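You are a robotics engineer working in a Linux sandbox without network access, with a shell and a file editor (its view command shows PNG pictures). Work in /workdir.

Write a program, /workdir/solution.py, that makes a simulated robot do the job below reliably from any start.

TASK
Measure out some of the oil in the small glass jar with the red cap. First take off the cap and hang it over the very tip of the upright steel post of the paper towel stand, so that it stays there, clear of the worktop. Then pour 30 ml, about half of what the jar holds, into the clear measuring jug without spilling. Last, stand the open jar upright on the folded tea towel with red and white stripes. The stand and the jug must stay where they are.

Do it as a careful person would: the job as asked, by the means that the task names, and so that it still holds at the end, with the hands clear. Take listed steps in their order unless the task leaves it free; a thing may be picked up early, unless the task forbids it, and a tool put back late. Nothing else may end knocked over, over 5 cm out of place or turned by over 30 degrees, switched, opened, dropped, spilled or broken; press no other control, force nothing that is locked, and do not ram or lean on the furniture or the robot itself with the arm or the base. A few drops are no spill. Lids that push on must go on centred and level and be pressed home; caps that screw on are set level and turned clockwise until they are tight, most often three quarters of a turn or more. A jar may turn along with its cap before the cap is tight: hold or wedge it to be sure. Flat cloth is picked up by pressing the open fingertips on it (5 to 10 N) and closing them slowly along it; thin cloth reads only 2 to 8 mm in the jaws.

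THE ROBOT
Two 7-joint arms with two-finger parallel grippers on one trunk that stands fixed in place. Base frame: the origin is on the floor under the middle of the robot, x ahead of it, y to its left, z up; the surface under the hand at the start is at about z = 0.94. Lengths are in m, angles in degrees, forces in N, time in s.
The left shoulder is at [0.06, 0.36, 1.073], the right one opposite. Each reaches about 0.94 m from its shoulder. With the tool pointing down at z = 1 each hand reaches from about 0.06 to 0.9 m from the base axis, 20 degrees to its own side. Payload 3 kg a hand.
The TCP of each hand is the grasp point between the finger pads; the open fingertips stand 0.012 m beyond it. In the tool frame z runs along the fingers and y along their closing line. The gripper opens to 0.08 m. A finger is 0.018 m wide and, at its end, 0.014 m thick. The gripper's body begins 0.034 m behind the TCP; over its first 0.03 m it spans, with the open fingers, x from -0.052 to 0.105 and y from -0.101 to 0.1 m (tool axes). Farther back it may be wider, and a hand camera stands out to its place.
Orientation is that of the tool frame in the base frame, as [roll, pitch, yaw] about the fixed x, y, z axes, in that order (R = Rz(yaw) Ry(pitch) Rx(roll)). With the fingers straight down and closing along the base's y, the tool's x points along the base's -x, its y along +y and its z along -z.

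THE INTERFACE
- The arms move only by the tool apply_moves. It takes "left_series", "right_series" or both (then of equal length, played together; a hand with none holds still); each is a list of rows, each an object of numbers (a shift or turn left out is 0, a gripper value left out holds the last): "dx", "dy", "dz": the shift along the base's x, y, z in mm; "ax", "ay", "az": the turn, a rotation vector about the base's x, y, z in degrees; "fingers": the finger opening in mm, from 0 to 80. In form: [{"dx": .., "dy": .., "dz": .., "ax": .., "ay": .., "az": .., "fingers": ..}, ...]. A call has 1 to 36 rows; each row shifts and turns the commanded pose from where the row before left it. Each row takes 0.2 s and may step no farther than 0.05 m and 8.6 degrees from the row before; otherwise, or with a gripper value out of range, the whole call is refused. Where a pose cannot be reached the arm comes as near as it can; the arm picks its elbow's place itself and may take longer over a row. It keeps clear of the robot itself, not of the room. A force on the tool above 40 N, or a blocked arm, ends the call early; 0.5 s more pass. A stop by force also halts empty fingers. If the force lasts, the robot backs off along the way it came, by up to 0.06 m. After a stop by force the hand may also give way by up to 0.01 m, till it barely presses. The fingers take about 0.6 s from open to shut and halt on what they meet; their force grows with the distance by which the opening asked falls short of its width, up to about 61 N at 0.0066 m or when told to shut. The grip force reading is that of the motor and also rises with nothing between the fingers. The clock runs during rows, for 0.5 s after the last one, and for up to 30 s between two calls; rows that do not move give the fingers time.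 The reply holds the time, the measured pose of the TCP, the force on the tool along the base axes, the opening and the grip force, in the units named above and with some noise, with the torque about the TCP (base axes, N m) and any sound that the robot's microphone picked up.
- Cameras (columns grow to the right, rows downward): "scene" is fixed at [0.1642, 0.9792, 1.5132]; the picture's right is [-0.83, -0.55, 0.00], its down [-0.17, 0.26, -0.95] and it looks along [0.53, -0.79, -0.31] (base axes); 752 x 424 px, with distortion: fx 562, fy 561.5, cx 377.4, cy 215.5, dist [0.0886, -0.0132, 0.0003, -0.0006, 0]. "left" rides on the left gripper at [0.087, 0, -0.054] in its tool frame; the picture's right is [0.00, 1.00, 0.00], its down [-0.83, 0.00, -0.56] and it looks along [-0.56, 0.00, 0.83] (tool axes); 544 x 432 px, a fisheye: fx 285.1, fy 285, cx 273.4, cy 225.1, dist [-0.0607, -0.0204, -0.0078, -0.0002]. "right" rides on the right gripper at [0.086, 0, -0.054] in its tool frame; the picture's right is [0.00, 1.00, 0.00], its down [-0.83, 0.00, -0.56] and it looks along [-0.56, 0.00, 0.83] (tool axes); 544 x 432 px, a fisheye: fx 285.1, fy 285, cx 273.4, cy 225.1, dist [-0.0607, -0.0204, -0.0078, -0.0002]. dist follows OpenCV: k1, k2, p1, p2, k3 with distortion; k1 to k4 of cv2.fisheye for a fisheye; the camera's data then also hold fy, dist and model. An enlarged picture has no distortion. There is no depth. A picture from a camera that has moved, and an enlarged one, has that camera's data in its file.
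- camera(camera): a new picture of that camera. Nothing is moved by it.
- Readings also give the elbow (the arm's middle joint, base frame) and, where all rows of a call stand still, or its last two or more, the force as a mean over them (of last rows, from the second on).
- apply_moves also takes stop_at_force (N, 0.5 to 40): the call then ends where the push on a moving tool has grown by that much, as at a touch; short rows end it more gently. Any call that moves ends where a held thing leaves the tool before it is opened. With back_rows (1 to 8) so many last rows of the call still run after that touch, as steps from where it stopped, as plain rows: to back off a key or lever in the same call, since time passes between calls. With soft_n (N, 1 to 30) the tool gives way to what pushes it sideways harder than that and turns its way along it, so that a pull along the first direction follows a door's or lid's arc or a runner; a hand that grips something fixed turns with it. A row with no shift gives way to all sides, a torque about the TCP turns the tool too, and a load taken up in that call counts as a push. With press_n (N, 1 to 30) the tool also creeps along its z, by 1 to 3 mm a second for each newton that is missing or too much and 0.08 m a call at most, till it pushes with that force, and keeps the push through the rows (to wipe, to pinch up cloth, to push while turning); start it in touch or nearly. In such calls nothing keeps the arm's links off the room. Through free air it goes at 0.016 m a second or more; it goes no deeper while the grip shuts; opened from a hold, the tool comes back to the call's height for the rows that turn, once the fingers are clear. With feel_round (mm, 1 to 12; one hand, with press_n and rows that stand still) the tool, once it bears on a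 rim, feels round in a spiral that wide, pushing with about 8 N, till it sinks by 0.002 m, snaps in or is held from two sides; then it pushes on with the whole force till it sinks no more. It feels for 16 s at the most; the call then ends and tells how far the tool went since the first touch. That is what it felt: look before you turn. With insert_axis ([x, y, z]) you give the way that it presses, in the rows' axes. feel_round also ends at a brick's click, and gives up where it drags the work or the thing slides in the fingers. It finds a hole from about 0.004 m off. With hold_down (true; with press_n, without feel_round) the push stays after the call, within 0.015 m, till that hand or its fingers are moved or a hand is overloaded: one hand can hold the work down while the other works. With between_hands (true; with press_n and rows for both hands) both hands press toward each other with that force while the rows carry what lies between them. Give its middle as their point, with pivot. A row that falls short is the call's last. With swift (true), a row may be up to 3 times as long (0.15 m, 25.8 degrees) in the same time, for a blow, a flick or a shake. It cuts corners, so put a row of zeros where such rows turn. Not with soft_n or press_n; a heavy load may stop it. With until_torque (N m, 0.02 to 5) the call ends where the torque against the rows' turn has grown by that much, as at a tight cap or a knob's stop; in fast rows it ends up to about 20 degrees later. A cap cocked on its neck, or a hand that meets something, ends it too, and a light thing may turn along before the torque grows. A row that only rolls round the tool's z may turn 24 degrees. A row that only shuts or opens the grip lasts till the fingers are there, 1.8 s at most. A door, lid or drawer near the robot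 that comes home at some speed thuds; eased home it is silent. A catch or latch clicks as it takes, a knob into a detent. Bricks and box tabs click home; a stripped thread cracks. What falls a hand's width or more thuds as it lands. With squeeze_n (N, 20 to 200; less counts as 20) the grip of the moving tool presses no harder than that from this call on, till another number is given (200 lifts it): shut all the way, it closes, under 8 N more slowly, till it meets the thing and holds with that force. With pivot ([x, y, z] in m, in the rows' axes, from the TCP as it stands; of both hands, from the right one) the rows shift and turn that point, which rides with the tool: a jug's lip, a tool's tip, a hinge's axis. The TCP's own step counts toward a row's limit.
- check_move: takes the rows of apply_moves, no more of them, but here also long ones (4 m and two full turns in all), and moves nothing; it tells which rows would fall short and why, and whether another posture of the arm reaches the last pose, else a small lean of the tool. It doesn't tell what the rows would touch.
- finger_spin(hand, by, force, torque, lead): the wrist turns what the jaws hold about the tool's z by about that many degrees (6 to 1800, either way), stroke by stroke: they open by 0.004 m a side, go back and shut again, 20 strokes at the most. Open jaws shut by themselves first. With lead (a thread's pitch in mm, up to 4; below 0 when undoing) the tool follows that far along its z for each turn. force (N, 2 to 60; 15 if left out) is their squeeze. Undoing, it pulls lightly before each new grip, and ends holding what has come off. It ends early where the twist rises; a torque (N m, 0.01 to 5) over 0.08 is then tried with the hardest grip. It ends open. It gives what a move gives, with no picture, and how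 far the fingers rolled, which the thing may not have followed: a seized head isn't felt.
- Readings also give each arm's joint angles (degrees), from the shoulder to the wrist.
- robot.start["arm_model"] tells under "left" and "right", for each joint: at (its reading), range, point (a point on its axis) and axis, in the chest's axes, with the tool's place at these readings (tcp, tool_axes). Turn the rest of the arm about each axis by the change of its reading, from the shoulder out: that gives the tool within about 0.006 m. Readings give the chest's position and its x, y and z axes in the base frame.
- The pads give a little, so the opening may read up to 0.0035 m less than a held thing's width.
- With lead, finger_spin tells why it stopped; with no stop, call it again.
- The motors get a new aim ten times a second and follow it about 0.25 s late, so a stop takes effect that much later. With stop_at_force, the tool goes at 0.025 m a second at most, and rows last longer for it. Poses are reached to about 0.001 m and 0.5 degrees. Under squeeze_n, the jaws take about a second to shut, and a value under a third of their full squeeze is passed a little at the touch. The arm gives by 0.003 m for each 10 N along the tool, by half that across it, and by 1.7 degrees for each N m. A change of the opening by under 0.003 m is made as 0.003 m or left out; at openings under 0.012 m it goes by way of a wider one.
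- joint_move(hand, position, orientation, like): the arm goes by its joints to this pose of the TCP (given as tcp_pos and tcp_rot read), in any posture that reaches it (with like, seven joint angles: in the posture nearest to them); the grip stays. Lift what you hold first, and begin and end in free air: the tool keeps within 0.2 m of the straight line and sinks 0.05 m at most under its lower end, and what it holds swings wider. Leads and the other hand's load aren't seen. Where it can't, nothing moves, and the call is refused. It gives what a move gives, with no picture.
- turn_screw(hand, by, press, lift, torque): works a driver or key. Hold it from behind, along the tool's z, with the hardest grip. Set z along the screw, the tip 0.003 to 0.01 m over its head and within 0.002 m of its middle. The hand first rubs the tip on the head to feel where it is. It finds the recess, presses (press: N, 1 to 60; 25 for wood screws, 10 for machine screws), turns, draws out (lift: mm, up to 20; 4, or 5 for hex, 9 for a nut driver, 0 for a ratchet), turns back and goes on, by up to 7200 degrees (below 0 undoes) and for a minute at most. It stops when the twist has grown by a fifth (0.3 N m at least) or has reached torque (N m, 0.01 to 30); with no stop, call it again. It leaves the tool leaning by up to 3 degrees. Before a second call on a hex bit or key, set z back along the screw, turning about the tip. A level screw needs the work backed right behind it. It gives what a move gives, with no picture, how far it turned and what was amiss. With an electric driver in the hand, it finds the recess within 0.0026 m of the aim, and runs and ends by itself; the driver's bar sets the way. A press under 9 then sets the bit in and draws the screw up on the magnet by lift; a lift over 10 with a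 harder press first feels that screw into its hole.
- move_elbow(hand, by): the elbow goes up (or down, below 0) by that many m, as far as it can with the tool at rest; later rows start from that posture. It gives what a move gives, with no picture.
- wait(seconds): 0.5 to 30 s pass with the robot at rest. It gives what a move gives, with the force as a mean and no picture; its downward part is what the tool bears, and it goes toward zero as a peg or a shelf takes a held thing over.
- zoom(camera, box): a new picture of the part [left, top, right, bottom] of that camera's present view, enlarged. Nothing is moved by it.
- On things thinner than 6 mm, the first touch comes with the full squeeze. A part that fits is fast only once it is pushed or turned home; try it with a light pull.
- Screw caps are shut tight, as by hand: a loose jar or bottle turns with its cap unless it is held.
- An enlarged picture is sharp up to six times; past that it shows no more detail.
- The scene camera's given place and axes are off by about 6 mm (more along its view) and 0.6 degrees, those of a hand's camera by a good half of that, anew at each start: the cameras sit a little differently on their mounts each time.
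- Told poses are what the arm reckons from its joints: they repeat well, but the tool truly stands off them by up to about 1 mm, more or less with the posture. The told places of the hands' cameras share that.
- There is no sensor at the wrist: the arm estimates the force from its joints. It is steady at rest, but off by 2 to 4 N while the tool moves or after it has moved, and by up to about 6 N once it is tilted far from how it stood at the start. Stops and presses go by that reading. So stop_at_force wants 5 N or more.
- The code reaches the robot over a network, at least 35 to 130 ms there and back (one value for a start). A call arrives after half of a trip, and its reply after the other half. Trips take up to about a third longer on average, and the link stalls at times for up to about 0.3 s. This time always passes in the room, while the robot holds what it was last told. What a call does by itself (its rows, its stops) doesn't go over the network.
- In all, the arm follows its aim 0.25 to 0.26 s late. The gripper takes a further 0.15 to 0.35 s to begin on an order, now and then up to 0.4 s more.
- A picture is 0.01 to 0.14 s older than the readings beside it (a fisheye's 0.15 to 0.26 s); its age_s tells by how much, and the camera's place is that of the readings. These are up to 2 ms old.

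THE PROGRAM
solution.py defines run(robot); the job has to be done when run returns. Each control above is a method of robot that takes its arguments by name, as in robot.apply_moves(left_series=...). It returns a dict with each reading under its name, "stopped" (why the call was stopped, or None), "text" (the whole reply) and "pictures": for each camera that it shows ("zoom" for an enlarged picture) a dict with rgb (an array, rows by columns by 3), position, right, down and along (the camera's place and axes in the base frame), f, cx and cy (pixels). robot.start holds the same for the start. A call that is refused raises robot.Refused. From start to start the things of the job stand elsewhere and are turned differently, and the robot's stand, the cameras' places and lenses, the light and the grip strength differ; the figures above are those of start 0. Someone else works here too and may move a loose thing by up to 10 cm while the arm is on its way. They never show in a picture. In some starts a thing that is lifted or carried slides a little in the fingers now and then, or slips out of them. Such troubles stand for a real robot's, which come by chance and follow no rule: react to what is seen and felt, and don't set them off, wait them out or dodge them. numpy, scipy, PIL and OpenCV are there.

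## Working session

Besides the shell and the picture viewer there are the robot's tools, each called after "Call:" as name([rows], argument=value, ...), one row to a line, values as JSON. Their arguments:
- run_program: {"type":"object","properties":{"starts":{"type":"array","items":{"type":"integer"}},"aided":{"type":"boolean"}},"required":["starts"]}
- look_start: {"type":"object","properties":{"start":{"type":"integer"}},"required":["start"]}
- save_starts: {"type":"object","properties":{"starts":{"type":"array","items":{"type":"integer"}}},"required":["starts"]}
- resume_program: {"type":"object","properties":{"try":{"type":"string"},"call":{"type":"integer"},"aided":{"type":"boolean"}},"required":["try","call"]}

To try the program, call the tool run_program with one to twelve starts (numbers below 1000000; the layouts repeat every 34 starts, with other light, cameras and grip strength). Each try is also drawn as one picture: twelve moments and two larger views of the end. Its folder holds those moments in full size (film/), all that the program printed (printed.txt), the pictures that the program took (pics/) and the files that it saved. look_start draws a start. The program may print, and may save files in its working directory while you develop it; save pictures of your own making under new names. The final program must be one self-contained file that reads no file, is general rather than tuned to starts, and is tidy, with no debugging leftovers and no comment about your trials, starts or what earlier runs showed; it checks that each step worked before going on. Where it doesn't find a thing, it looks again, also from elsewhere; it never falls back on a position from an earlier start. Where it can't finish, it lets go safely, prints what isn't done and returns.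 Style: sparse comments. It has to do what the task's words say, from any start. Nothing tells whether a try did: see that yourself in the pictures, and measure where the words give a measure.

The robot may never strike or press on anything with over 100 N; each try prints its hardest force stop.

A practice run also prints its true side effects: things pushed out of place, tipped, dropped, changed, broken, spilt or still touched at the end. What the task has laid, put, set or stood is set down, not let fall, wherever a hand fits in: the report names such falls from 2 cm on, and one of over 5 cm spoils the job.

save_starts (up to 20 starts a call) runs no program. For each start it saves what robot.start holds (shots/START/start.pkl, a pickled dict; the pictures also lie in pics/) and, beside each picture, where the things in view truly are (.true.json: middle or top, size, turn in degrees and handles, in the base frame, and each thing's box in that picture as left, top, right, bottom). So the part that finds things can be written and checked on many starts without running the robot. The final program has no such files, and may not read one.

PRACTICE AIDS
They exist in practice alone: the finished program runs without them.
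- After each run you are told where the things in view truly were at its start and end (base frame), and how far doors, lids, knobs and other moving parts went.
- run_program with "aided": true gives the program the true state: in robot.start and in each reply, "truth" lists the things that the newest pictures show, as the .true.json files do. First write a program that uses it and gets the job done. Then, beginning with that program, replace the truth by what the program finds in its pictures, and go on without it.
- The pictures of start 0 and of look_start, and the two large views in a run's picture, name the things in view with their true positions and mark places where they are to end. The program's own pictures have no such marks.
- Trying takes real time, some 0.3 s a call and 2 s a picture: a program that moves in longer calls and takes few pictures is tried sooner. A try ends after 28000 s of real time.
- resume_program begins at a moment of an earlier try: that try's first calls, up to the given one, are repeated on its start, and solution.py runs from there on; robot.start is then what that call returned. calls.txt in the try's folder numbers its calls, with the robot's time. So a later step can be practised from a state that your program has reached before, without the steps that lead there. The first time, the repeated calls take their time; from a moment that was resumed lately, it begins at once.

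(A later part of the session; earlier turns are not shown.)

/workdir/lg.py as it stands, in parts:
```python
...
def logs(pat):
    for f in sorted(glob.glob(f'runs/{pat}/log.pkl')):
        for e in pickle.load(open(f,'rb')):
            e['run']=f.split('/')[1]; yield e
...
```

```bash
cd /workdir && cat src/d_plan.py src/e_rig.py
```

```text
# ---------------------------------------------------------------- planning

WORKTOP = 0.94
# The island's furniture, from the worktop's front corner: x range, y range, top.
FURNITURE = np.array([[0.495, 1.10, -3.0, 0.105, 1.14],     # raised bar
                      [0.055, 0.39, -0.84, -0.39, 1.08],    # dish rack
                      [0.000, 0.50, -3.0, -0.84, 1.35]])    # pots and tap
MAST = (-0.05, 0.0, 0.045, 1.7)
LEAST_ROOM = 0.008
GOOD_ROOM = 0.04
LEAST_UPRIGHT = np.cos(np.radians(35))
ELBOW_UP = np.radians([15, -15, 0])


class Planner:
    """Chooses postures and paths that keep clear of the room and of the other arm."""

    def __init__(self, start):
        self.arms = {hand: Arm(start, hand) for hand in OTHER}
        self.q = {hand: np.radians(start[hand + "_joint angles"]) for hand in OTHER}
        self.load = {hand: np.zeros((0, 4)) for hand in OTHER}
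        self.island = None
        self.columns = {"mast": MAST}
        self.random = np.random.default_rng(1)

    def balls(self, hand, q):
        arm, load = self.arms[hand], self.load[hand]
        tcp, axes = arm.pose(q)
        held = tcp[:, None] + np.einsum("nij,sj->nsi", axes, load[:, :3])
        return np.hstack([arm.balls(q), held]), np.r_[arm.radii, load[:, 3]]

    def room(self, hand, q, meeting=()):
        """The least clearance of each posture. What is named in meeting may touch fingers and load."""
        arm = self.arms[hand]
        at, radii = self.balls(hand, q)
        body = slice(0, len(arm.radii) - 4)
        z = at[..., 2]

        def least(name, distance):
            return (distance - radii)[:, body if name in meeting else slice(None)].min(1)

        def outside(*excess):
            excess = np.stack(excess)
            return np.linalg.norm(np.maximum(excess, 0), axis=0) + np.minimum(excess.max(0), 0)

        found = [least("worktop", z - WORKTOP)]
        if self.island is not None:
            x, y = np.moveaxis((at - self.island[0]) @ self.island[1], -1, 0)[:2]
            found += [least("furniture", outside(np.maximum(x0 - x, x - x1), np.maximum(y0 - y, y - y1), z - top))
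                      for x0, x1, y0, y1, top in FURNITURE]
        for name, (x, y, radius, top) in self.columns.items():
            found.append(least(name, outside(np.hypot(at[..., 0] - x, at[..., 1] - y) - radius, z - top)))
        if "alone" not in meeting:
            others, other_radii = self.balls(OTHER[hand], self.q[OTHER[hand]])
            if "hand" in meeting:
                others, other_radii = others[:, body], other_radii[body]
            apart = distance.cdist(at.reshape(-1, 3), others[0]) - other_radii
            found.append(least("hand", apart.min(1).reshape(z.shape)))
        trunk = arm.shoulder - np.outer([0, 0.1, 0.2], UP)
        far = np.r_[arm.ball_link, np.full(len(self.load[hand]), 7)] >= 6
        own = np.concatenate([at[:, :3], np.broadcast_to(trunk, (len(at), 3, 3))], axis=1)
        apart = np.linalg.norm(at[:, far, None] - own[:, None], axis=-1) - radii[far, None] - 0.075
        return np.min(found + [apart.min((1, 2))], axis=0)

    def seeds(self, hand, count):
        arm = self.arms[hand]
        spread = self.random.uniform(-1, 1, (count, 7)) * np.radians([70, 45, 70, 45, 120, 50, 150])
        return np.vstack([self.q[hand], spread + np.radians([20, 0, 0, 90, 0, 60, -45])]).clip(*arm.limits)

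    def choose(self, hand, options, meeting=(), seeds=24):
        """Of (penalty, poses) options, the best one and the posture to begin its straight moves in."""
        arm, best = self.arms[hand], None
        for index in sorted(range(len(options)), key=lambda i: options[i][0]):
            penalty, poses = options[index]
            if best is not None and penalty >= best[0]:
                break
            if max(np.linalg.norm(p - arm.shoulder) for p, _ in poses) > 0.945:
                continue
            q, good = arm.solve(poses[-1], self.seeds(hand, seeds), steps=40)
            q = q[good & (q[:, 3] > np.radians(36))]
            if len(q):
                q = q[self.room(hand, q, meeting) > LEAST_ROOM]
            if not len(q):
                continue
            path, good = arm.follow(q, poses[-2::-1])
            room = self.room(hand, path.reshape(-1, 7), meeting).reshape(path.shape[:2]).min(1)
            good &= (room > LEAST_ROOM) & (path[..., 3].min(1) > np.radians(36))
            cost = (penalty + 3 * np.maximum(0, 1 - room / GOOD_ROOM) ** 2
                    + 2 * np.maximum(0, 1 - arm.slack(path).min(1) / 0.3) ** 2
                    + 0.15 * np.linalg.norm(path[:, -1] - self.q[hand], axis=1)
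                    + 0.25 * np.square(path[:, -1, :3] - ELBOW_UP).sum(1))
            for i in np.flatnonzero(good):
                if best is None or cost[i] < best[0]:
                    best = (cost[i], index, path[i, -1], room[i])
        return best

    def route(self, hand, goal, upright=None):
        """Postures that lead to the goal by straight moves of the joints, with a load's axis kept upright."""
        ends = np.array([self.q[hand], goal])
        at_ends = self.room(hand, ends) - 0.004

        def free(a, b, margin):
            q = np.linspace(a, b, int(np.abs(b - a).max() / 0.04) + 2)
            if upright is not None and (self.arms[hand].pose(q)[1] @ upright)[:, 2].min() < LEAST_UPRIGHT:
                return False
            need = (at_ends + 0.04 * np.abs(q[:, None] - ends).max(-1)).min(1)
            return (self.room(hand, q) >= np.minimum(margin, need)).all()

        for margin, count in ((0.04, 0), (0.04, 8), (0.025, 20), (0.012, 40)):
            vias = self.vias(hand, ends, upright, count)
            nodes = np.vstack([ends, vias[self.room(hand, vias) > margin]]) if len(vias) else ends
            lengths, checked = distance.cdist(nodes, nodes) + 0.5, set()
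            while len(checked) < 300:
                before = csgraph.dijkstra(lengths, indices=0, return_predecessors=True)[1]
                if before[1] < 0:
                    break
                path = [1]
                while path[0]:
                    path.insert(0, before[path[0]])
                for edge in set(zip(path, path[1:])) - checked:
                    checked.add(edge)
                    if not free(*nodes[list(edge)], margin):
                        lengths[edge] = 0
                        break
                else:
                    return list(nodes[path[1:]])
        return None

    def vias(self, hand, ends, upright, count):
        """Postures between two others, with the hand drawn up and back."""
        arm, found = self.arms[hand], [np.zeros((0, 7))]
        for q in np.repeat(np.linspace(*ends, 5), count, axis=0):
            tcp, axes = (x[0] for x in arm.pose(q))
            if upright is not None:
                axes = Rotation.align_vectors([UP], [axes @ upright])[0].as_matrix() @ axes
            up, back, inward = self.random.uniform(0, 1, 3) ** 2
            tcp = tcp + 0.2 * up * UP - 0.1 * back * axes[:, 2] + 0.25 * inward * (arm.shoulder - tcp)
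            pose = tcp + self.random.normal(0, 0.02, 3), turn(UP, self.random.normal(0, 12)) @ axes
            q, good = arm.solve(pose, q + self.random.normal(0, 0.15, (2, 7)), steps=20)
            found.append(q[good][:1])
        return np.vstack(found)
# ---------------------------------------------------------------- driving

ROW_KEYS = ("dx", "dy", "dz", "ax", "ay", "az")


class Rig(Planner):
    """The robot itself, with the poses it was last told."""

    def __init__(self, robot):
        super().__init__(robot.start)
        self.robot, self.reading, self.at_rest = robot, robot.start, True
        self.told = {hand: self.pose(hand) for hand in OTHER}
        self.missed = {}
        self.upright = {hand: None for hand in OTHER}
        self.lens = {hand: robot.start["pictures"][hand] for hand in OTHER}
        self.lens_pose = dict(self.told)
        self.lens_shift = {hand: np.zeros(3) for hand in OTHER}

    def call(self, name, **arguments):
        try:
            reply = getattr(self.robot, name)(**arguments)
        except self.robot.Refused as refusal:
            raise Trouble(f"{name} was refused: {refusal}")
        if "left_tcp_pos" in reply:
            self.reading = reply
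            for hand in OTHER:
                self.q[hand] = np.radians(reply[hand + "_joint angles"])
                self.missed[hand] = gap(self.told[hand], self.pose(hand))
                if self.missed[hand][0] > 0.0014 or self.missed[hand][1] > 1:
                    self.told[hand] = self.pose(hand)
        self.at_rest = name in ("wait", "camera", "zoom")
        return reply

    def pose(self, hand):
        angles = self.reading[hand + "_tcp_rot"]
        return np.array(self.reading[hand + "_tcp_pos"]), Rotation.from_euler("xyz", angles, True).as_matrix()

    def width(self, hand):
        return self.reading[hand + "_grip_width"]

    def play(self, hand, poses, **options):
        """One row to each pose. Tells why the rows were stopped, if they were."""
        for first in range(0, len(poses), 36):
            rows = []
            for pose in poses[first:first + 36]:
                last, self.told[hand] = self.told[hand], pose
                twist = Rotation.from_matrix(pose[1] @ last[1].T).as_rotvec()
                rows.append(dict(zip(ROW_KEYS, map(float, np.r_[1000 * (pose[0] - last[0]), np.degrees(twist)]))))
            stopped = self.call("apply_moves", **{hand + "_series": rows}, **options)["stopped"]
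            if stopped or self.missed[hand][0] > 0.008 or self.missed[hand][1] > 5:
                self.told[hand] = self.pose(hand)
                return stopped or "the pose was not reached"
        return None

    def slide(self, hand, pose, step=0.02, swing=6, **options):
        """An eased straight move that must get through."""
        distance, angle = gap(self.told[hand], pose)
        ticks = np.linspace(0, 1, int(1.5 * max(distance / step, angle / swing)) + 2)[1:]
        stopped = self.play(hand, [between(self.told[hand], pose, t * t * (3 - 2 * t)) for t in ticks], **options)
        if stopped:
            raise Trouble(f"the {hand} hand was stopped: {stopped}")

    def feel(self, hand, shift, force, step=0.002):
        """A slow straight move. Tells whether it met that force."""
        place, axes = self.told[hand]
        ticks = np.linspace(0, 1, int(np.linalg.norm(shift) / step) + 2)[1:]
        return self.play(hand, [(place + t * shift, axes) for t in ticks], stop_at_force=force) is not None

    def grip(self, hand, millimetres, squeeze=200):
        self.call("apply_moves", **{hand + "_series": [{"fingers": millimetres}, {}, {}, {}]}, squeeze_n=squeeze)
        return self.width(hand)

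    def travel(self, hand, goal):
        """Go to a posture by short moves of the joints. False if the arm took another on the way."""
        if np.abs(goal - self.q[hand]).max() < 0.03:
            return True
        route = self.route(hand, goal, self.upright[hand])
        if route is None:
            raise Trouble(f"no free way for the {hand} arm")
        for last, via in zip([self.q[hand]] + route, route):
            for q in np.linspace(last, via, int(np.abs(via - last).max() / 0.9) + 2)[1:]:
                place, axes = self.told[hand] = tuple(x[0] for x in self.arms[hand].pose(q))
                with warnings.catch_warnings():
                    warnings.simplefilter("ignore")
                    angles = Rotation.from_matrix(axes).as_euler("xyz", degrees=True)
                stopped = self.call("joint_move", hand=hand, position=place.tolist(), orientation=angles.tolist(),
                                    like=np.degrees(q).tolist())["stopped"]
                if stopped:
                    raise Trouble(f"the {hand} arm was stopped: {stopped}")
                if np.abs(self.q[hand] - q).max() > 0.2:
                    return False
        return True

    def reach(self, hand, options, meeting=()):
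        """Go to the first pose of the best (penalty, poses) option and return its poses."""
        for _ in range(4):
            best = self.choose(hand, options, meeting) or self.choose(hand, options, meeting, seeds=90)
            if best is None:
                break
            if self.travel(hand, best[2]):
                poses = options[best[1]][1]
                if np.any(np.array(gap(self.told[hand], poses[0])) > (0.001, 0.5)):
                    self.slide(hand, poses[0])
                return poses
        raise Trouble(f"the {hand} hand cannot reach its work")

    def view(self, hand):
        """The hand camera as it stands now, with the pixels of its first picture."""
        (place, axes), (first_place, first_axes) = self.pose(hand), self.lens_pose[hand]
        view = dict(self.lens[hand])
        for key in ("right", "down", "along"):
            view[key] = axes @ first_axes.T @ view[key]
        view["position"] = place + axes @ first_axes.T @ (view["position"] - first_place)
        return view

    def look(self, hand, at=None, size=0.0):
        """A picture from a hand, enlarged to show a ball of that size if one is given."""
        if not self.at_rest:
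            self.call("wait", seconds=0.5)
        if at is None:
            picture = self.call("camera", camera=hand)["pictures"][hand]
        else:
            view = self.view(hand)
            height, width = view["rgb"].shape[:2]
            half = np.clip(view["f"] * size / 2 / np.linalg.norm(at - view["position"]), 45, height / 2 - 1)
            u, v = np.clip(project(view, at), half, [width - half, height - half])
            box = [int(u - half), int(v - half), int(u + half), int(v + half)]
            picture = self.call("zoom", camera=hand, box=box)["pictures"]["zoom"]
        picture = dict(picture)
        picture["position"] = picture["position"] + self.pose(hand)[1] @ self.lens_shift[hand]
        return picture
```

```bash
cd /workdir && cat src/f_find.py src/g_eyes.py old/aid_eyes.py src/i_run.py
```

```text
# ---------------------------------------------------------------- finding things

JAR_RADIUS, JAR_HEIGHT, NECK_RADIUS, RING_HEIGHT = 0.023, 0.103, 0.0163, 0.0863
CAP_RADIUS, CAP_HEIGHT, CAP_TOP = 0.0195, 0.018, 0.106
POST_HEIGHT, DISC_HEIGHT, JUG_HEIGHT, TOWEL_HEIGHT = 0.314, 0.016, 0.145, 0.017
TOWEL_HALF = np.array([0.083, 0.108])
# Upright shapes, placed by the middle of their top: top radius, bottom radius, height.
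LOOSE_CAP = (CAP_RADIUS, CAP_RADIUS, CAP_HEIGHT)
SHUT_CAP = (CAP_RADIUS, CAP_RADIUS, 0.022)
RING = (CAP_RADIUS, CAP_RADIUS, 0.0023)
DISC = (0.075, 0.075, 0.004)
JUG = (0.058, 0.049, JUG_HEIGHT)
# The edge of the dark worktop, from its front corner.
WORKTOP_EDGE = np.array([[0, -0.6], [0, 0], [0.235, 0.35], [0.745, 0.35], [0.93, 0.13]])


def channels(picture):
    return np.moveaxis(cv2.GaussianBlur(picture["rgb"].astype(np.float32), (0, 0), 0.7), -1, 0)


def redness(picture):
    r, g, b = channels(picture)
    return np.clip(((r - g - 1.5 * np.maximum(g - b, 0)) / (r + g + 15) - 0.05) / 0.3, 0, 1)


def warmth(picture):
    r, _, b = channels(picture)
    return np.clip(((r - b) / (r + b + 20) - 0.15) / 0.2, 0, 1)


def brightness(picture):
    return np.log(channels(picture).mean(0) + 8)


def outline(eye, tops, shape, count=40):
    """Points on the outline of a shape seen from the eye, their outward directions and their weights."""
    top_radius, low_radius, height = shape
    sight = eye - tops[:, None]
    spokes = np.array([heading(a) for a in np.arange(count) * 360 / count])
    slope = (top_radius - low_radius) / height
    front = (sight * spokes).sum(-1) - top_radius > slope * sight[..., 2]
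    along = np.cross(UP, spokes) * 2 * np.pi / count
    level = np.hypot(sight[..., 0], sight[..., 1])
    grazing = np.arccos(np.clip((top_radius + slope * sight[..., 2]) / (level + 1e-9), -1, 1))
    angles = np.arctan2(sight[..., 1], sight[..., 0]) + grazing * np.repeat([-1, 1], 8)
    sides = np.stack([np.cos(angles), np.sin(angles), 0 * angles], -1)
    depth = np.tile(np.arange(0.5, 8), 2)[:, None] * height / 8
    parts = [(top_radius * spokes, top_radius * along, spokes + UP, front != (sight[..., 2] > 0)),
             (low_radius * spokes - height * UP, low_radius * along, spokes - UP, front != (sight[..., 2] < -height)),
             ((top_radius - slope * depth) * sides - depth * UP, UP * height / 8, sides, grazing > 0 * angles)]
    points, runs, outward = (np.hstack([np.broadcast_to(part[i], part[3].shape + (3,)) for part in parts])
                             for i in range(3))
    across = np.cross(runs, unit(sight - points))
    length = np.linalg.norm(across, axis=-1) + 1e-12
    across *= (np.sign((across * outward).sum(-1)) / length)[..., None]
    return tops[:, None] + points, across, length * np.hstack([part[3] for part in parts])


def contrast(views, tops, shape, reach, limit=1.0):
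    """How much more the images hold inside the shape's outline than outside it, for each top."""
    total = weights = 0
    for picture, image in views:
        points, across, weight = outline(picture["position"], tops, shape)
        step = sample(picture, points - reach * across, image) - sample(picture, points + reach * across, image)
        weight = weight / weight.sum(1, keepdims=True)
        total = total + (weight * np.nan_to_num(np.clip(step / limit, -1, 1))).sum(1)
        weights = weights + (weight * np.where(np.isnan(step), 0.4, 1)).sum(1)
    return total / weights


def box_grid(centre, half, step):
    ticks = [np.arange(-round(h / step), round(h / step) + 1) * step for h in half]
    return centre + np.stack(np.meshgrid(*ticks), -1).reshape(-1, 3)


def best_of(score, places):
    scores = np.concatenate([score(part) for part in np.array_split(places, len(places) // 2000 + 1)])
    return places[scores.argmax()], scores.max()


def polish(score, start, steps):
    """The nearby values that score best; those with a step of 0 stay."""
    moves = np.diag(steps)[np.flatnonzero(steps)]
    simplex = np.vstack([np.zeros(len(moves)), np.eye(len(moves))])
    found = optimize.minimize(lambda v: -score((start + v @ moves)[None])[0], simplex[0], method="Nelder-Mead",
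                              options={"initial_simplex": simplex, "xatol": 0.02, "fatol": 1e-3})
    return start + found.x @ moves, -found.fun


def find_island(pictures):
    """The worktop's front corner and axes, from its warm wooden edge."""
    points, normals = [], []
    for a, b in zip(WORKTOP_EDGE, WORKTOP_EDGE[1:]):
        for share in np.arange(0.01, np.linalg.norm(b - a), 0.02):
            points.append([*(a + share * unit(b - a)), 0])
            normals.append(np.cross(UP, [*unit(b - a), 0]))
    views = [(picture, warmth(picture)) for picture in pictures]

    def score(places, yaw, reach):
        total = 0
        for (picture, image), side in itertools.product(views, (1, -1)):
            edge = places[:, None] + (points + side * reach * np.array(normals)) @ turn(UP, yaw).T
            total = total + side * np.nan_to_num(sample(picture, edge, image), nan=0.5).mean(1)
        return total / len(views)

    places = box_grid([0.3, 0, WORKTOP], (0.4, 0.6, 0), 0.02)
    (corner, _), yaw = max(((best_of(lambda p: score(p, yaw, 0.018), places), yaw) for yaw in range(-60, 61, 3)),
                           key=lambda found: found[0][1])
    found, fit = polish(lambda v: score(v[:, :3], v[0, 3], 0.008), np.r_[corner, yaw], [0.01, 0.01, 0, 1])
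    return (found[:3] * [1, 1, 0], turn(UP, found[3])), fit


def worktop_places(island, height, step):
    """Places over the free part of the worktop."""
    places = box_grid([0.35, -0.03, WORKTOP + height], (0.42, 0.42, 0), step)
    x, y = places[:, 0], places[:, 1]
    free = (x > -0.02) & (y < 1.49 * x + 0.03) & (y < 0.37) & ((x < 0.51) | (y > 0.09))
    return places[free] @ island[1].T + island[0]


def find_cap(pictures, island):
    views = [(picture, unhidden(picture, redness(picture))) for picture in pictures]
    top, _ = best_of(lambda p: contrast(views, p, SHUT_CAP, 0.009), worktop_places(island, CAP_TOP, 0.006))
    return polish(lambda p: contrast(views, p, SHUT_CAP, 0.005), top, [0.003, 0.003, 0])


def find_disc(pictures, island):
    views = [(picture, unhidden(picture, brightness(picture))) for picture in pictures]
    top, _ = best_of(lambda p: contrast(views, p, DISC, 0.007, 0.3), worktop_places(island, DISC_HEIGHT, 0.006))
    return polish(lambda p: contrast(views, p, DISC, 0.004, 0.5), top, [0.003, 0.003, 0])


def find_jug(pictures, island, post):
    views = [(picture, unhidden(picture, brightness(picture))) for picture in pictures]
    places = worktop_places(island, JUG_HEIGHT, 0.005)
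    places = places[np.linalg.norm((places - post)[:, :2], axis=1) > 0.12]
    top, _ = best_of(lambda p: contrast(views, p, JUG, 0.005, 0.12), places)
    return polish(lambda p: contrast(views, p, JUG, 0.004, 0.12), top, [0.003, 0.003, 0])


def fit_red(picture, guess, shape, half):
    """The top of a red shape within that box about the guess, and how well it shows."""
    views = [(picture, redness(picture))]
    reach = min(0.003, shape[2] / 2)
    top, _ = best_of(lambda p: contrast(views, p, shape, reach), box_grid(guess, half, max(reach, 0.0015)))
    for reach in (reach, 0.0008):
        top, score = polish(lambda p: contrast(views, p, shape, reach), top, [0.001] * 3)
    return top, score
class Eyes(Rig):
    pass
JAR_RADIUS, JAR_HEIGHT, NECK_RADIUS, RING_HEIGHT = 0.023, 0.103, 0.0163, 0.085
CAP_RADIUS, CAP_HEIGHT, CAP_TOP = 0.0195, 0.018, 0.106
POST_HEIGHT, JUG_HEIGHT, TOWEL_HEIGHT = 0.314, 0.145, 0.017
TOWEL_HALF = np.array([0.083, 0.108])
import pickle,time
POLY=np.array([[0,-.6],[0,0],[.235,.35],[.745,.35],[.93,.13]])
def warm(pic):
    c=pic['rgb'].astype(np.float32)
    return np.clip(((c[...,0]-c[...,2])/(c[...,0]+c[...,2]+20)-.15)/.2,0,1)
def fit_island(pics):
    pts=[];nr=[]
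    for a,b in zip(POLY[:-1],POLY[1:]):
        n=int(np.linalg.norm(b-a)/.02); t=unit(b-a)
        for s in (np.arange(n)+.5)/n: pts.append(a+s*(b-a)); nr.append([-t[1],t[0]])
    pts=np.array(pts);nr=np.array(nr)
    G=level_grid([.6,0],1.2,.005,.94)
    W=[sample(p,G,warm(p)) for p in pics]
    with warnings.catch_warnings():
        warnings.simplefilter('ignore'); W=np.nanmean(W,0)
    W=np.nan_to_num(W,nan=.5)
    def score(x,y,a,W,off):
        c,s=np.cos(a),np.sin(a); R=np.array([[c,-s],[s,c]])
        o=np.stack([x,y],-1)[...,None,:]
        f=lambda P: ndimage.map_coordinates(W,np.moveaxis((o+P@R.T-G[0,0,:2])/.005,-1,0),order=1,cval=.5)
        return (f(pts+off*nr)-f(pts-off*nr)).mean(-1)
    X,Y=np.meshgrid(np.arange(-.1,.7,.015),np.arange(-.6,.6,.015)); best=(-1,)
    for a in np.radians(np.arange(-60,61,3)):
        S=score(X,Y,a,W,.015); k=S.argmax()
        if S.flat[k]>best[0]: best=(S.flat[k],X.flat[k],Y.flat[k],a)
    Wb=cv2.GaussianBlur(W,(0,0),1.5)
    r=optimize.minimize(lambda v:-score(v[0],v[1],v[2],Wb,.006),best[1:],method='Nelder-Mead',options={'initial_simplex':np.array(best[1:])+np.vstack([np.zeros(3),np.diag([.01,.01,.02])])})
    return r.x


class Eyes(Rig):
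    test_tilts=(80,84,88)
    def __init__(self, robot):
        self.wall={}; self.T={}; self.log=[]; self.n=0; self.quiet=type(robot).__name__=='Fake'
        super().__init__(robot)
        self.note(robot.start)
        k=int(robot.start['left_tcp_pos'][0]*1e4)
        self.test_tilts=(80+k%4,84+(k//4)%4); print('tilts',self.test_tilts) if not self.quiet else 0
    def note(self,r):
        for t in r.get('truth') or []: self.T[t['name']]=t
    def call(self,name,**k):
        t0=time.time(); r=super().call(name,**k); self.note(r); self.n+=1; dt=time.time()-t0; self.wall[name]=self.wall.get(name,0)+dt
        if not self.quiet and name not in('wait','camera','zoom'):
            h=k.get('hand') or ('left' if 'left_series' in k else 'right'); l=self.reading
            x=''
            if name=='joint_move': x='dq %.1f'%np.abs(np.array(k['like'])-l[h+'_joint angles']).max()+str(np.round(k['like']).astype(int))
            if name=='finger_spin': x=r['text'][-110:].replace('\n','|')
            print(self.n,name[:5],l['time_s'],'(%.0f)'%dt,h,l[h+'_tcp_pos'],'F',l[h+'_contact_force'],'w',l[h+'_grip_width'],l[h+'_finger_force'],r['stopped'] or '',x)
        return r
    def shoot(self,tag,hand,at=None,size=0,**extra):
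        p=self.look(hand,at,size)
        if not self.quiet:
            self.log.append(dict(tag=tag,hand=hand,n=self.n,pic=p,T=dict(self.T),pose={h:self.pose(h) for h in OTHER},held=dict(self.held),**extra))
            pickle.dump(self.log,open('log.pkl','wb'))
            j,c=self.T['spice jar'],self.T['lid']
            print('  pic',self.n,tag,hand,'jar',j['centre'],j['tilt'],j['yaw'],'lid',c['centre'],c['tilt'],{h:(self.jar(h)[0]+.0515*self.jar(h)[1]).round(4).tolist() for h in self.held})
        return p
    def update(self):
        T=self.T
        self.cap=np.array(T['lid']['centre'])+.009*UP
        self.tip=np.r_[T['paper towel stand']['centre'][:2],1.254]
        self.jug=np.r_[T['measuring jug']['centre'][:2],1.085]
        self.towel=np.r_[T['folded tea towel']['centre'][:2],.957]
        self.towel_axes=turn(UP,T['folded tea towel']['yaw'])
        self.columns.update(jug=(*self.jug[:2],.066,1.085),post=(*self.tip[:2],.013,1.254))
        h=np.array(T['measuring jug']['handles'][0])
        self.columns['handle']=(*(self.jug+.085*unit((h-self.jug)*[1,1,0]))[:2],.022,1.075)
    def survey(self):
        P=self.robot.start['pictures']
        x=self.robot.island if self.quiet else None
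        if x is None: x=fit_island([P['left'],P['right']])
        self.island=(np.array([x[0],x[1],0]),turn(UP,np.degrees(x[2])))
        self.update(); self.columns['jar']=(*self.cap[:2],.025,1.046)
    def centre_cap(self,hand,second):
        old=self.cap
        self.shoot('hover1',hand); self.shoot('hover1',hand,self.cap,.11,guess=self.cap); self.update()
        self.columns['jar']=(*self.cap[:2],.025,1.046)
        if np.linalg.norm(old-self.cap)>.012: print('MOVED',old,self.cap); return False
        self.slide(hand,second)
        self.shoot('hover2',hand,self.cap,.11,guess=self.cap); self.update()
        if np.linalg.norm(old-self.cap)>.012: print('MOVED2',old,self.cap); return False
        return True
    def see_cap(self,hand,guess,loose=False):
        self.shoot('loose' if loose else 'cap',hand,guess-.01*UP,.09,guess=guess)
        return guess if self.quiet else np.array(self.T['lid']['centre'])+.009*UP
    def check_jar(self,hand):
        foot,axis=self.jar(hand)
        self.shoot('check',hand,foot+.07*axis,.14,guess=foot)
    def see_label(self,hand,foot):
        self.shoot('label',hand,foot+.055*UP,.15,guess=foot)
        if self.quiet: return self.robot.label(self)
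        return self.T['spice jar']['yaw']+self.label_off
    label_off=-90
    def align_lens(self,hand,top): pass
    def see_post(self,hand,poses):
        for p in poses:
            self.slide(hand,p); self.shoot('post',hand,self.tip-.02*UP,.09,guess=self.tip)
        self.update(); return self.tip
    def see_ring(self,hand,foot):
        self.shoot('ring',hand,foot+.07*UP,.13,guess=foot)
        return foot if self.quiet else np.array(self.T['spice jar']['centre'])-.0515*UP
    def see_level(self,hand,foot):
        self.shoot('level',hand,foot+.047*UP,.125,guess=foot)
        return foot if self.quiet else np.array(self.T['spice jar']['centre'])-.0515*UP
    def see_jug(self,hand): self.shoot('jug',hand); self.update()
    def see_towel(self,hand): self.shoot('towel',hand); self.update()
def run(robot):
    job = Job(robot)
    try:
        job.run()
    except Trouble as trouble:
        print("TROUBLE", trouble)
    print({k: round(v) for k, v in job.wall.items()})
```

```bash
cd /workdir && cat src/h_job.py
```

```text
# ---------------------------------------------------------------- the job

STATION = np.array([0.40, 0.0, 1.265])      # the jar's foot, where both hands work on it
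INWARD = {"left": -90, "right": 90}
GRIP_HEIGHT = {"left": 0.043, "right": 0.022}
NECK_GRIP = 0.099


class Job(Eyes):
    def __init__(self, robot):
        super().__init__(robot)
        self.capper, self.holder = "right", "left"
        self.held = {}      # hand: the jar's foot and axis in its tool frame
        self.cap_in_hand = None

    def jar(self, hand):
        place, axes = self.told[hand]
        foot, axis = self.held[hand]
        return place + axes @ foot, axes @ axis

    def hold_jar(self, hand, foot, axis=UP):
        place, axes = self.told[hand]
        foot, axis = self.held[hand] = (foot - place) @ axes, axis @ axes
        self.load[hand] = np.array([[*(foot + h * axis), 0.026] for h in (0.02, 0.05, 0.085)])
        self.upright[hand] = axis

    def let_go(self, hand, millimetres=80):
        self.grip(hand, millimetres)
        self.held.pop(hand, None)
        self.load[hand], self.upright[hand] = np.zeros((0, 4)), None

    def shut_on(self, hand, width, squeeze=200):
        return abs(self.grip(hand, 0, squeeze) + 0.001 - width) < 0.004

    def back_off(self, hand, length=0.09):
        place, axes = self.told[hand]
        self.slide(hand, (place - length * axes[:, 2], axes))

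    def approach(self, hand, place):
        """Come to a place along the fingers, watching for anything in the way."""
        now, axes = self.told[hand]
        self.slide(hand, (place - 0.04 * axes[:, 2], axes))
        if self.feel(hand, 0.04 * axes[:, 2], 10, step=0.004):
            self.back_off(hand, 0.04)
            return False
        return True

    def facing(self, hand, place):
        return azimuth_of(place - self.arms[hand].shoulder)

    def hang_options(self, hand, pitch):
        options, tip = [], self.tip
        for swing in range(-75, 76, 15):
            axes = tool_axes(self.facing(hand, tip) + swing, pitch)
            above = tip + 0.025 * UP
            back = tip + 0.03 * UP - 0.055 * heading(self.facing(hand, tip) + swing)
            options.append((abs(swing) / 100, [(back + 0.03 * axes[:, 1], axes), (back - 0.03 * axes[:, 1], axes),
                                               (above, axes), (tip - 0.007 * UP, axes),
                                               (tip - 0.007 * UP - 0.07 * axes[:, 2], axes)]))
        return options

    def share_work(self):
        """The right hand sees to the cap, unless the post is beyond it."""
        for hand in ("right", "left"):
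            for pitch in (35, 22):
                best = self.choose(hand, self.hang_options(hand, pitch), ("post", "alone"), seeds=60)
                if best is not None:
                    self.capper, self.holder, self.hang_pitch = hand, OTHER[hand], pitch
                    return
        raise Trouble("the post is out of reach")

    def park(self, hand):
        """Draw a hand back to its own side."""
        place = self.arms[hand].shoulder + [0.36, 0, 0.3] - 0.03 * heading(INWARD[hand])
        self.reach(hand, [(abs(swing) / 60, [(place, tool_axes(INWARD[hand] / 3 + swing, 60))])
                          for swing in (0, -30, 30)])

    def stand_by(self, hand):
        """Wait beside the station, looking at it."""
        options = []
        for swing in (0, -10, 10):
            axes = tool_axes(INWARD[hand] + swing, 0)
            place = STATION + GRIP_HEIGHT[hand] * UP
            options.append((abs(swing) / 20, [(place - 0.12 * axes[:, 2], axes), (place, axes)]))
        return self.reach(hand, options, ("hand",))

    def pick_jar(self):
        hand = self.capper
        for _ in range(5):
            place, facing, options = self.cap - 0.008 * UP, self.facing(hand, self.cap), []
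            for pitch, swing, side in itertools.product((90, 70, 55), range(-140, 141, 20), (-90, 90)):
                first, axes = tool_axes(facing + swing + side, pitch), tool_axes(facing + swing, pitch)
                options.append(((90 - pitch) / 20 + (abs(swing) + abs(swing + side)) / 300,
                                [(place - 0.075 * first[:, 2], first), (place - 0.075 * axes[:, 2], axes),
                                 (place, axes)]))
            first, second, _ = self.reach(hand, options, ("jar",))
            if not self.centre_cap(hand, second):
                continue
            place = self.cap - 0.008 * UP
            if not self.approach(hand, place):
                continue
            top = self.see_cap(hand, self.cap)
            if top is not None and np.linalg.norm(top - self.cap) < 0.005 and self.shut_on(hand, 2 * CAP_RADIUS):
                self.hold_jar(hand, self.cap - CAP_TOP * UP)
                del self.columns["jar"]
                self.slide(hand, (place + 0.02 * UP, second[1]), step=0.004)
                self.slide(hand, (place + 0.08 * UP, second[1]))
                return
            self.let_go(hand)
            self.slide(hand, second)
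        raise Trouble("the jar could not be picked up")

    def present(self, swings):
        """Bring the jar, held by its cap, to the station."""
        hand = self.capper
        options, now = [], self.told[hand][1]
        for penalty, swing in swings:
            axes = turn(UP, swing) @ now
            place = STATION - axes @ self.held[hand][0]
            options.append((penalty, [(place, axes), (place - 0.04 * axes[:, 2], axes)]))
        self.reach(hand, options)

    def give_to_holder(self):
        """The holder takes the jar with the label toward its palm, where it does not hide the oil."""
        hand = self.holder
        inward = INWARD[self.capper] + 90 - azimuth_of(self.told[self.capper][1][:, 1])
        self.present([(abs(swing) / 100, inward + swing) for swing in range(-180, 180, 30)])
        for tolerance in (20, 35, 60):
            self.stand_by(hand)
            palm = azimuth_of(-self.told[hand][1][:, 2])
            self.check_jar(self.capper)
            foot = self.jar(self.capper)[0]
            wrong = (palm - self.see_label(hand, foot) + 180) % 360 - 180
            if abs(wrong) < tolerance:
                break
            self.present([(abs(swing) / 20, wrong + swing) for swing in range(-45, 46, 15)])
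        self.align_lens(hand, foot + CAP_TOP * UP)
        self.take_jar(hand, foot, GRIP_HEIGHT[hand], 2 * JAR_RADIUS)

    def take_jar(self, hand, foot, height, width):
        place = foot + height * UP + 0.002 * self.told[hand][1][:, 2]
        if not self.approach(hand, place) or not self.shut_on(hand, width):
            self.let_go(hand)
            raise Trouble(f"the {hand} hand could not take the jar")
        self.hold_jar(hand, foot)
        self.let_go(OTHER[hand])

    def unscrew(self):
        hand = self.capper
        top = self.jar(self.holder)[0] + CAP_TOP * UP
        self.back_off(hand, 0.04)
        options = [(abs(swing) / 300, [(top + 0.035 * UP, tool_axes(INWARD[hand] + swing, 90)),
                                       (top - 0.005 * UP, tool_axes(INWARD[hand] + swing, 90)),
                                       (top - 0.005 * UP, tool_axes(INWARD[hand] + swing + 90, 90))])
                   for swing in range(-180, 180, 30)]
        axes = self.reach(hand, options, ("hand",))[0][1]
        top = self.see_cap(hand, top)
        if top is None or not self.approach(hand, top - 0.005 * UP) or not self.shut_on(hand, 2 * CAP_RADIUS):
            raise Trouble("the cap could not be gripped")
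        self.slide(hand, (self.told[hand][0], turn(UP, 70) @ axes), swing=4)
        for _ in range(4):
            self.call("finger_spin", hand=hand, by=-720, lead=-3, force=30)
            self.told[hand] = self.pose(hand)
            if self.shut_on(hand, 2 * CAP_RADIUS, squeeze=30) and not self.feel(hand, 0.012 * UP, 14):
                break
        else:
            raise Trouble("the cap did not come off")

    def regrip_cap(self):
        """Rest the loose cap on the jar and take it again from the side, to reach the post."""
        hand = self.capper
        self.feel(hand, -0.03 * UP, 6)
        self.let_go(hand, 70)
        centre = self.jar(self.holder)[0] + 0.109 * UP
        self.back_off(hand, 0.06)
        options = []
        for swing in (0, -20, 20, -40, 40):
            axes = tool_axes(INWARD[hand] + swing, self.hang_pitch)
            options.append((abs(swing) / 60, [(centre - 0.07 * axes[:, 2], axes), (centre, axes),
                                              (centre + 0.04 * UP, axes)]))
        axes = self.reach(hand, options, ("hand",))[0][1]
        top = self.see_cap(hand, centre + CAP_HEIGHT / 2 * UP, loose=True)
        if top is None or not self.approach(hand, top - 0.007 * UP) or not self.shut_on(hand, 2 * CAP_RADIUS, 30):
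            raise Trouble("the loose cap could not be gripped")
        self.slide(hand, (self.told[hand][0] + 0.04 * UP, axes), step=0.005)
        self.load[hand] = np.array([[0, 0, 0, 0.023]])
        self.back_off(hand, 0.06)

    def hang_cap(self):
        hand = self.capper
        first, second, above, down, away = self.reach(hand, self.hang_options(hand, self.hang_pitch), ("post",))
        self.tip = self.see_post(hand, [first, second])
        axes = first[1]
        place = self.told[hand][0]
        top = self.see_cap(hand, place + 0.007 * UP, loose=True)
        self.slide(hand, (self.tip + 0.025 * UP + place - top, axes))
        met = self.feel(hand, -0.03 * UP, 6)
        self.let_go(hand, 60)
        self.back_off(hand, 0.07)
        top = self.see_cap(hand, self.tip + 0.002 * UP, loose=True)
        self.grip(hand, 80)

    def pass_jar(self, hand):
        """This hand takes the jar by its body from the other."""
        self.stand_by(hand)
        foot = self.see_ring(hand, self.jar(OTHER[hand])[0])
        taken = self.told[OTHER[hand]][0][2] - foot[2]
        free = [h for h in np.arange(0.016, 0.067, 0.001) if abs(h - taken) > 0.0235]
        self.take_jar(hand, foot, min(free, key=lambda h: abs(h - GRIP_HEIGHT[hand])), 2 * JAR_RADIUS)
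        self.back_off(OTHER[hand])

    def pour_pose(self, azimuth, tilt, lift=0.0):
        """The left hand's pose that has the jar's lip over the jug and all of the jar above the rim."""
        foot, axis = self.held["left"]
        lean = np.degrees(np.arctan2(axis[2], -axis[0]))
        axes = tool_axes(azimuth, tilt - lean)
        lip = foot + JAR_HEIGHT * axis + NECK_RADIUS * np.cross([0, 1, 0], axis)
        height = 0.012 + JAR_HEIGHT * max(0, np.cos(np.radians(tilt))) + 0.007 + lift
        return self.jug - 0.008 * heading(azimuth) + height * UP - axes @ lip, axes

    def watch_jar(self):
        """The right hand's camera takes its place before the station, level with the oil."""
        options = []
        for swing in (0, -10, 10, -20, 20):
            axes = tool_axes(INWARD["right"] + swing, 34)
            eye = STATION + 0.04 * UP - 0.17 * heading(INWARD["right"] + swing)
            options.append((abs(swing) / 20, [(eye - axes @ [0.087, 0, -0.054], axes)]))
        self.reach("right", options)

    def pour(self):
        home = self.told["left"]
        self.watch_jar()
        self.hold_jar("left", self.see_level("right", self.jar("left")[0]))
        for tilt in self.test_tilts:
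            self.back_off("left", 0.05)
            facing = self.facing("left", self.jug)
            options = [(abs(swing + 45) / 200, [self.pour_pose(facing + swing, 25, 0.03)]
                        + [self.pour_pose(facing + swing, t) for t in (50, 75, 95)])
                       for swing in range(-120, 121, 15)]
            hover = self.reach("left", options, ("jug",))[0]
            azimuth = azimuth_of(hover[1][:, 2])
            self.see_jug("left")
            self.slide("left", self.pour_pose(azimuth, 55))
            self.play("left", [self.pour_pose(azimuth, t) for t in np.linspace(55, tilt, int((tilt - 55) / 1.5) + 2)])
            self.call("wait", seconds=5)
            self.play("left", [self.pour_pose(azimuth, t) for t in np.linspace(tilt, 55, 10)])
            self.slide("left", hover)
            self.reach("left", [(0, [(home[0] - 0.05 * home[1][:, 2], home[1]), home])], ("hand",))
            self.slide("left", home)
            self.call("wait", seconds=1)
            self.hold_jar("left", self.see_level("right", self.jar("left")[0]))

    def towel_options(self, pitch):
        options = []
        facing = self.facing("left", self.towel)
        for spot, penalty in self.towel_spots():
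            for swing in (0, -15, 15, -30, 30, -45, 45):
                axes = tool_axes(facing + swing, pitch)
                place = spot + NECK_GRIP * UP
                options.append((penalty + abs(swing) / 200,
                                [(place + 0.1 * UP - 0.05 * heading(facing + swing), axes), (place + 0.03 * UP, axes),
                                 (place, axes), (place - 0.035 * axes[:, 2], axes),
                                 (place - 0.035 * axes[:, 2] + 0.08 * UP, axes)]))
        return options

    def towel_spots(self):
        back = heading(self.facing("left", self.towel) + 180)
        for along in (0, 0.015, 0.03, 0.045, 0.06):
            for across in (0, -0.025, 0.025):
                shift = along * back + across * np.cross(back, UP)
                if (np.abs(shift @ self.towel_axes)[:2] < TOWEL_HALF - JAR_RADIUS - 0.008).all():
                    yield self.towel + shift, 30 * np.linalg.norm(shift)

    def take_neck(self):
        """The left hand takes the jar by its neck, slanting, so that it can reach the towel."""
        self.back_off("right", 0.05)
        self.pass_jar("right")
        plans = [(self.choose("left", self.towel_options(pitch), ("worktop",)), pitch) for pitch in (50, 42, 60)]
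        plans = [(best[0] + abs(pitch - 50) / 30, pitch) for best, pitch in plans if best is not None]
        if not plans:
            raise Trouble("the towel is out of reach")
        self.neck_pitch = min(plans)[1]
        foot = self.jar("right")[0]
        options = []
        for swing in (0, -20, 20, -40, 40):
            axes = tool_axes(INWARD["left"] + swing, self.neck_pitch)
            place = foot + NECK_GRIP * UP
            options.append((abs(swing) / 60, [(place - 0.07 * axes[:, 2], axes), (place, axes)]))
        self.reach("left", options, ("hand",))
        foot = self.see_ring("left", foot)
        self.take_jar("left", foot, NECK_GRIP, 2 * NECK_RADIUS + 0.002)
        self.back_off("right", 0.12)

    def stand_jar(self):
        hover, above, down, back, away = self.reach("left", self.towel_options(self.neck_pitch), ("worktop",))
        self.see_towel("left")
        self.check_jar("left")
        self.slide("left", above)
        self.check_jar("left")
        met = self.feel("left", -0.04 * UP, 6)
        foot = self.jar("left")[0]
        self.let_go("left", 60)
        self.back_off("left", 0.035)
        self.slide("left", (self.told["left"][0] + 0.08 * UP, away[1]))
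        self.see_ring("left", foot)

    def run(self):
        self.survey()
        self.share_work()
        self.park(self.holder)
        self.pick_jar()
        self.give_to_holder()
        self.unscrew()
        self.regrip_cap()
        self.hang_cap()
        if self.holder == "right":
            self.pass_jar("left")
        self.pour()
        self.take_neck()
        self.stand_jar()
```

```bash
cd /workdir && cat lg.py tv.py ut.py mk.sh ff.sh fake.py; cat /tmp/x.py; ls runs; ls runs/010_start6 runs/010_start6/pics | head -80
```

```text
exec(open('ut.py').read())
def logs(pat):
    for f in sorted(glob.glob(f'runs/{pat}/log.pkl')):
        for e in pickle.load(open(f,'rb')):
            e['run']=f.split('/')[1]; yield e
def sheet(es,cols=5,scale=.7,out='v/a.jpg',draw=None):
    ims=[]
    for e in es:
        im=np.ascontiguousarray((e['im'] if 'im' in e else e['pic']['rgb'])[::-1,::-1,::-1]); 
        cv2.putText(im,'%s %s %s %s'%(e['run'].replace('start',''),e['n'],e['tag'],e.get('note','')),(3,20),0,.7,(0,255,255),2); ims.append(im)
    cv2.imwrite(out,mont(ims,cols,scale),[1,90])
if __name__=='__main__':
    tags=sys.argv[2].split(',') if sys.argv[2:] else None
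    sheet([e for e in logs(sys.argv[1]) if not tags or e['tag'] in tags or str(e['n']) in tags],int(sys.argv[3]) if sys.argv[3:] else 5,float(sys.argv[4]) if sys.argv[4:] else .7)
exec(open('lg.py').read().split("if __name__")[0])
F=pickle.load(open('isl.pkl','rb'))
def startpics(s):
    d=shot(s); pl=Planner(d); P=[]
    B=[pl.balls(h,pl.q[h]) for h in OTHER]; balls=(np.vstack([b[0][0] for b in B]),np.concatenate([b[1] for b in B]))
    return [dict(d['pictures'][h],balls=balls) for h in OTHER]
def isl(s): return (np.array([F[s][0],F[s][1],0]),turn(UP,np.degrees(F[s][2])))
def jugaxis(T):
    c=np.array(T['measuring jug']['centre']); return c-.012*unit((np.array(T['measuring jug']['handles'][0])-c)*[1,1,0])
def mm(v): return np.round(np.array(v)*1000,1)
import json,pickle,glob,time,sys
for _f in sorted(glob.glob('src/*.py')): exec(compile(open(_f).read(),_f,'exec'))
from mont import mont
np.set_printoptions(precision=4,suppress=True,linewidth=170)
def load(f):
    j=json.load(open(f[:-4]+'.json')); p={k:(np.array(v) if isinstance(v,list) else v) for k,v in j.items()}
    p['rgb']=cv2.imread(f)[:,:,::-1].copy(); return p
def shot(s): return pickle.load(open(f'shots/{s}/start.pkl','rb'))
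def truth(s):
    T={}
    for c in ['scene','left','right']:
        for t in json.load(open(f'shots/{s}/pics/000_{c}.true.json'))['things']: T.setdefault(t['name'],t)
    return T
def u8(im,g=1): return (255*(np.clip(np.nan_to_num(im),0,255)/255.)**g).astype(np.uint8)
def save(f,im): cv2.imwrite(f,im[:,:,::-1] if im.ndim==3 else im,[1,92])
cd /workdir; python3 - <<'P'
import glob
open('solution.py','w').write("\n\n".join(open(f).read().strip("\n")+"\n" for f in sorted(glob.glob('src/*.py'))))
P
python3 -m py_compile solution.py; wc -l solution.py
export OMP_NUM_THREADS=1
timeout 550 python3 fake.py $(seq 0 16) > /tmp/f1.txt 2>&1 &
timeout 550 python3 fake.py $(seq 17 33) > /tmp/f2.txt 2>&1; wait
cat /tmp/f1.txt /tmp/f2.txt > /tmp/f.txt
exec(open('ut.py').read())
F=pickle.load(open('isl.pkl','rb'))
class Fake:
    fake=True
    class Refused(Exception): pass
    def __init__(s,n):
        s.start=dict(shot(n)); s.start['truth']=list(truth(n).values()); s.island=F[n]; s.n=n
        s.arms={h:Arm(s.start,h) for h in OTHER}; s.q={h:np.radians(s.start[h+'_joint angles']) for h in OTHER}
        s.cmd={h:tuple(x[0] for x in s.arms[h].pose(s.q[h])) for h in OTHER}; s.w={h:.08 for h in OTHER}; s.calls=0; s.job=None; s.minroom=(1,); s.lab=None; s.t=0
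    def label(s,job):
        az=azimuth_of(job.told[job.capper][1][:,1])
        if s.lab is None: s.lab=s.n*77-az
        return s.lab+az
    def reply(s,stopped=None):
        s.calls+=1; r={'stopped':stopped,'text':'','time_s':0,'pictures':{'left':s.start['pictures']['left'],'right':s.start['pictures']['right'],'zoom':s.start['pictures']['left']}}
        for h in OTHER:
            p,R=(x[0] for x in s.arms[h].pose(s.q[h]))
            with warnings.catch_warnings():
                warnings.simplefilter('ignore'); e=Rotation.from_matrix(R).as_euler('xyz',degrees=True)
            r.update({h+'_tcp_pos':p,h+'_tcp_rot':e,h+'_joint angles':np.degrees(s.q[h]),h+'_grip_width':s.w[h]})
        return r
    def apply_moves(s,left_series=None,right_series=None,**k):
        h='left' if left_series else 'right'
        for row in left_series or right_series:
            d=np.array([row.get(k,0) for k in ROW_KEYS]); assert np.linalg.norm(d[:3])<50 and np.linalg.norm(d[3:])<8.6
            s.cmd[h]=(s.cmd[h][0]+d[:3]/1000,Rotation.from_rotvec(np.radians(d[3:])).as_matrix()@s.cmd[h][1])
            s.q[h]=s.arms[h].solve(s.cmd[h],s.q[h],20)[0][0]; s.t+=.2
            if 'fingers' in row: s.w[h]=max(row['fingers']/1000,s.want)
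        s.t+=.6
        return s.reply()
    want=.038
    def joint_move(s,hand,position,orientation,like):
        s.t+=1+np.abs(np.radians(like)-s.q[hand]).max()*1.5
        s.q[hand]=np.radians(like); s.cmd[hand]=tuple(x[0] for x in s.arms[hand].pose(s.q[hand])); return s.reply()
    def wait(s,**k): return s.reply()
    camera=zoom=finger_spin=wait
class FJob(Job):
    def shut_on(s,hand,width,squeeze=200): s.robot.want=width-.001; return super().shut_on(hand,width,squeeze)
    def feel(s,hand,shift,force,step=.002):
        if shift[2]<-.015 and abs(shift[0])+abs(shift[1])<1e-6 and force<8: super().feel(hand,shift*.55,force,step); return True
        return super().feel(hand,shift,force,step)
    def choose(s,hand,options,meeting=(),seeds=24):
        b=super().choose(hand,options,meeting,seeds)
        f=sys._getframe(1)
        if f.f_code.co_name=='reach': f=f.f_back
        s.trace.append('%s:%s'%(f.f_code.co_name[:9],'-' if b is None else '%.1f/%d'%(b[0],b[3]*1000)))
        return b
if __name__=='__main__':
  for n in (map(int,sys.argv[1:]) if sys.argv[1:] else range(34)):
    r=Fake(n); j=FJob(r); j.trace=[]; j.test_tilts=(85,); t0=time.time()
    try: j.run(); res='ok'
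    except Trouble as e: res='FAIL '+str(e)
    print(n,j.capper,res,r.calls,'%.0fs cpu %.0f'%(r.t,time.time()-t0),' '.join(j.trace),flush=True)
exec(open('tv.py').read())
for s in range(int(sys.argv[1]),40,2):
    P=startpics(s); T=truth(s); t0=time.time()
    I,f=find_island(P); t1=time.time()
    c,sc=find_cap(P,I); d,sd=find_disc(P,I); j,sj=find_jug(P,I,d); j1,sj1=find_jug(P[:1],I,d)
    print(s,'isl',mm(I[0][:2]-F[s][:2]),'%.2f'%f,'cap',mm(c-T['lid']['centre'])[:2],'%.2f'%sc,'disc',mm(d-T['paper towel stand']['centre'])[:2],'%.2f'%sd,'jug',mm(j-jugaxis(T))[:2],'%.2f'%sj,mm(j1-jugaxis(T))[:2],'%.2f'%sj1,'t %.1f %.1f'%(t1-t0,time.time()-t1),flush=True)
003_start0
004_start24
005_start24
006_start24
007_start24
008_start1
009_start1
010_start18
010_start19
010_start32
010_start6
runs/010_start6:
calls.txt
film
film.png
log.pkl
pics
printed.txt
solution.py

runs/010_start6/pics:
000_left.json
000_left.png
000_right.json
000_right.png
000_scene.json
000_scene.png
008_left.json
008_left.png
009_zoom.json
009_zoom.png
013_zoom.json
013_zoom.png
018_zoom.json
018_zoom.png
028_zoom.json
028_zoom.png
029_zoom.json
029_zoom.png
033_zoom.json
033_zoom.png
034_zoom.json
034_zoom.png
045_zoom.json
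045_zoom.png
067_zoom.json
067_zoom.png
079_zoom.json
079_zoom.png
083_zoom.json
083_zoom.png
084_zoom.json
084_zoom.png
091_zoom.json
091_zoom.png
098_zoom.json
098_zoom.png
108_zoom.json
108_zoom.png
113_left.json
113_left.png
126_zoom.json
126_zoom.png
131_left.json
131_left.png
144_zoom.json
144_zoom.png
148_zoom.json
148_zoom.png
158_zoom.json
158_zoom.png
169_left.json
169_left.png
170_zoom.json
170_zoom.png
173_zoom.json
173_zoom.png
180_zoom.json
180_zoom.png
```

```bash
cd /workdir && python3 lg.py "010_start18" hover1,hover2,cap,check,label,loose,post,level,jug,ring,towel 6 0.55; cp v/a.jpg v/a18.jpg; python3 - <<'P'
exec(open('lg.py').read().split("if __name__")[0])
for e in logs('010_start18'):
    p=e['pic']; print(e['n'],e['tag'],e['hand'],p['rgb'].shape,round(p['f']),p.get('model'))
P
```

```text
5 hover1 right (432, 544, 3) 285 fisheye
6 hover1 right (544, 544, 3) 647 None
9 hover2 right (544, 544, 3) 651 None
13 cap right (544, 544, 3) 411 None
21 check right (544, 544, 3) 253 None
22 label left (544, 544, 3) 612 None
26 check right (544, 544, 3) 256 None
27 label left (544, 544, 3) 612 None
36 cap right (544, 544, 3) 686 None
51 loose right (544, 544, 3) 846 None
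61 post right (544, 544, 3) 783 None
64 post right (544, 544, 3) 783 None
65 loose right (544, 544, 3) 395 None
71 loose right (544, 544, 3) 854 None
77 level right (544, 544, 3) 650 None
81 jug left (432, 544, 3) 285 fisheye
90 level right (544, 544, 3) 649 None
94 jug left (432, 544, 3) 285 fisheye
103 level right (544, 544, 3) 645 None
107 ring right (544, 544, 3) 839 None
116 ring left (544, 544, 3) 526 None
125 towel left (432, 544, 3) 285 fisheye
126 check left (544, 544, 3) 127 None
129 check left (544, 544, 3) 127 None
135 ring left (544, 544, 3) 443 None
```

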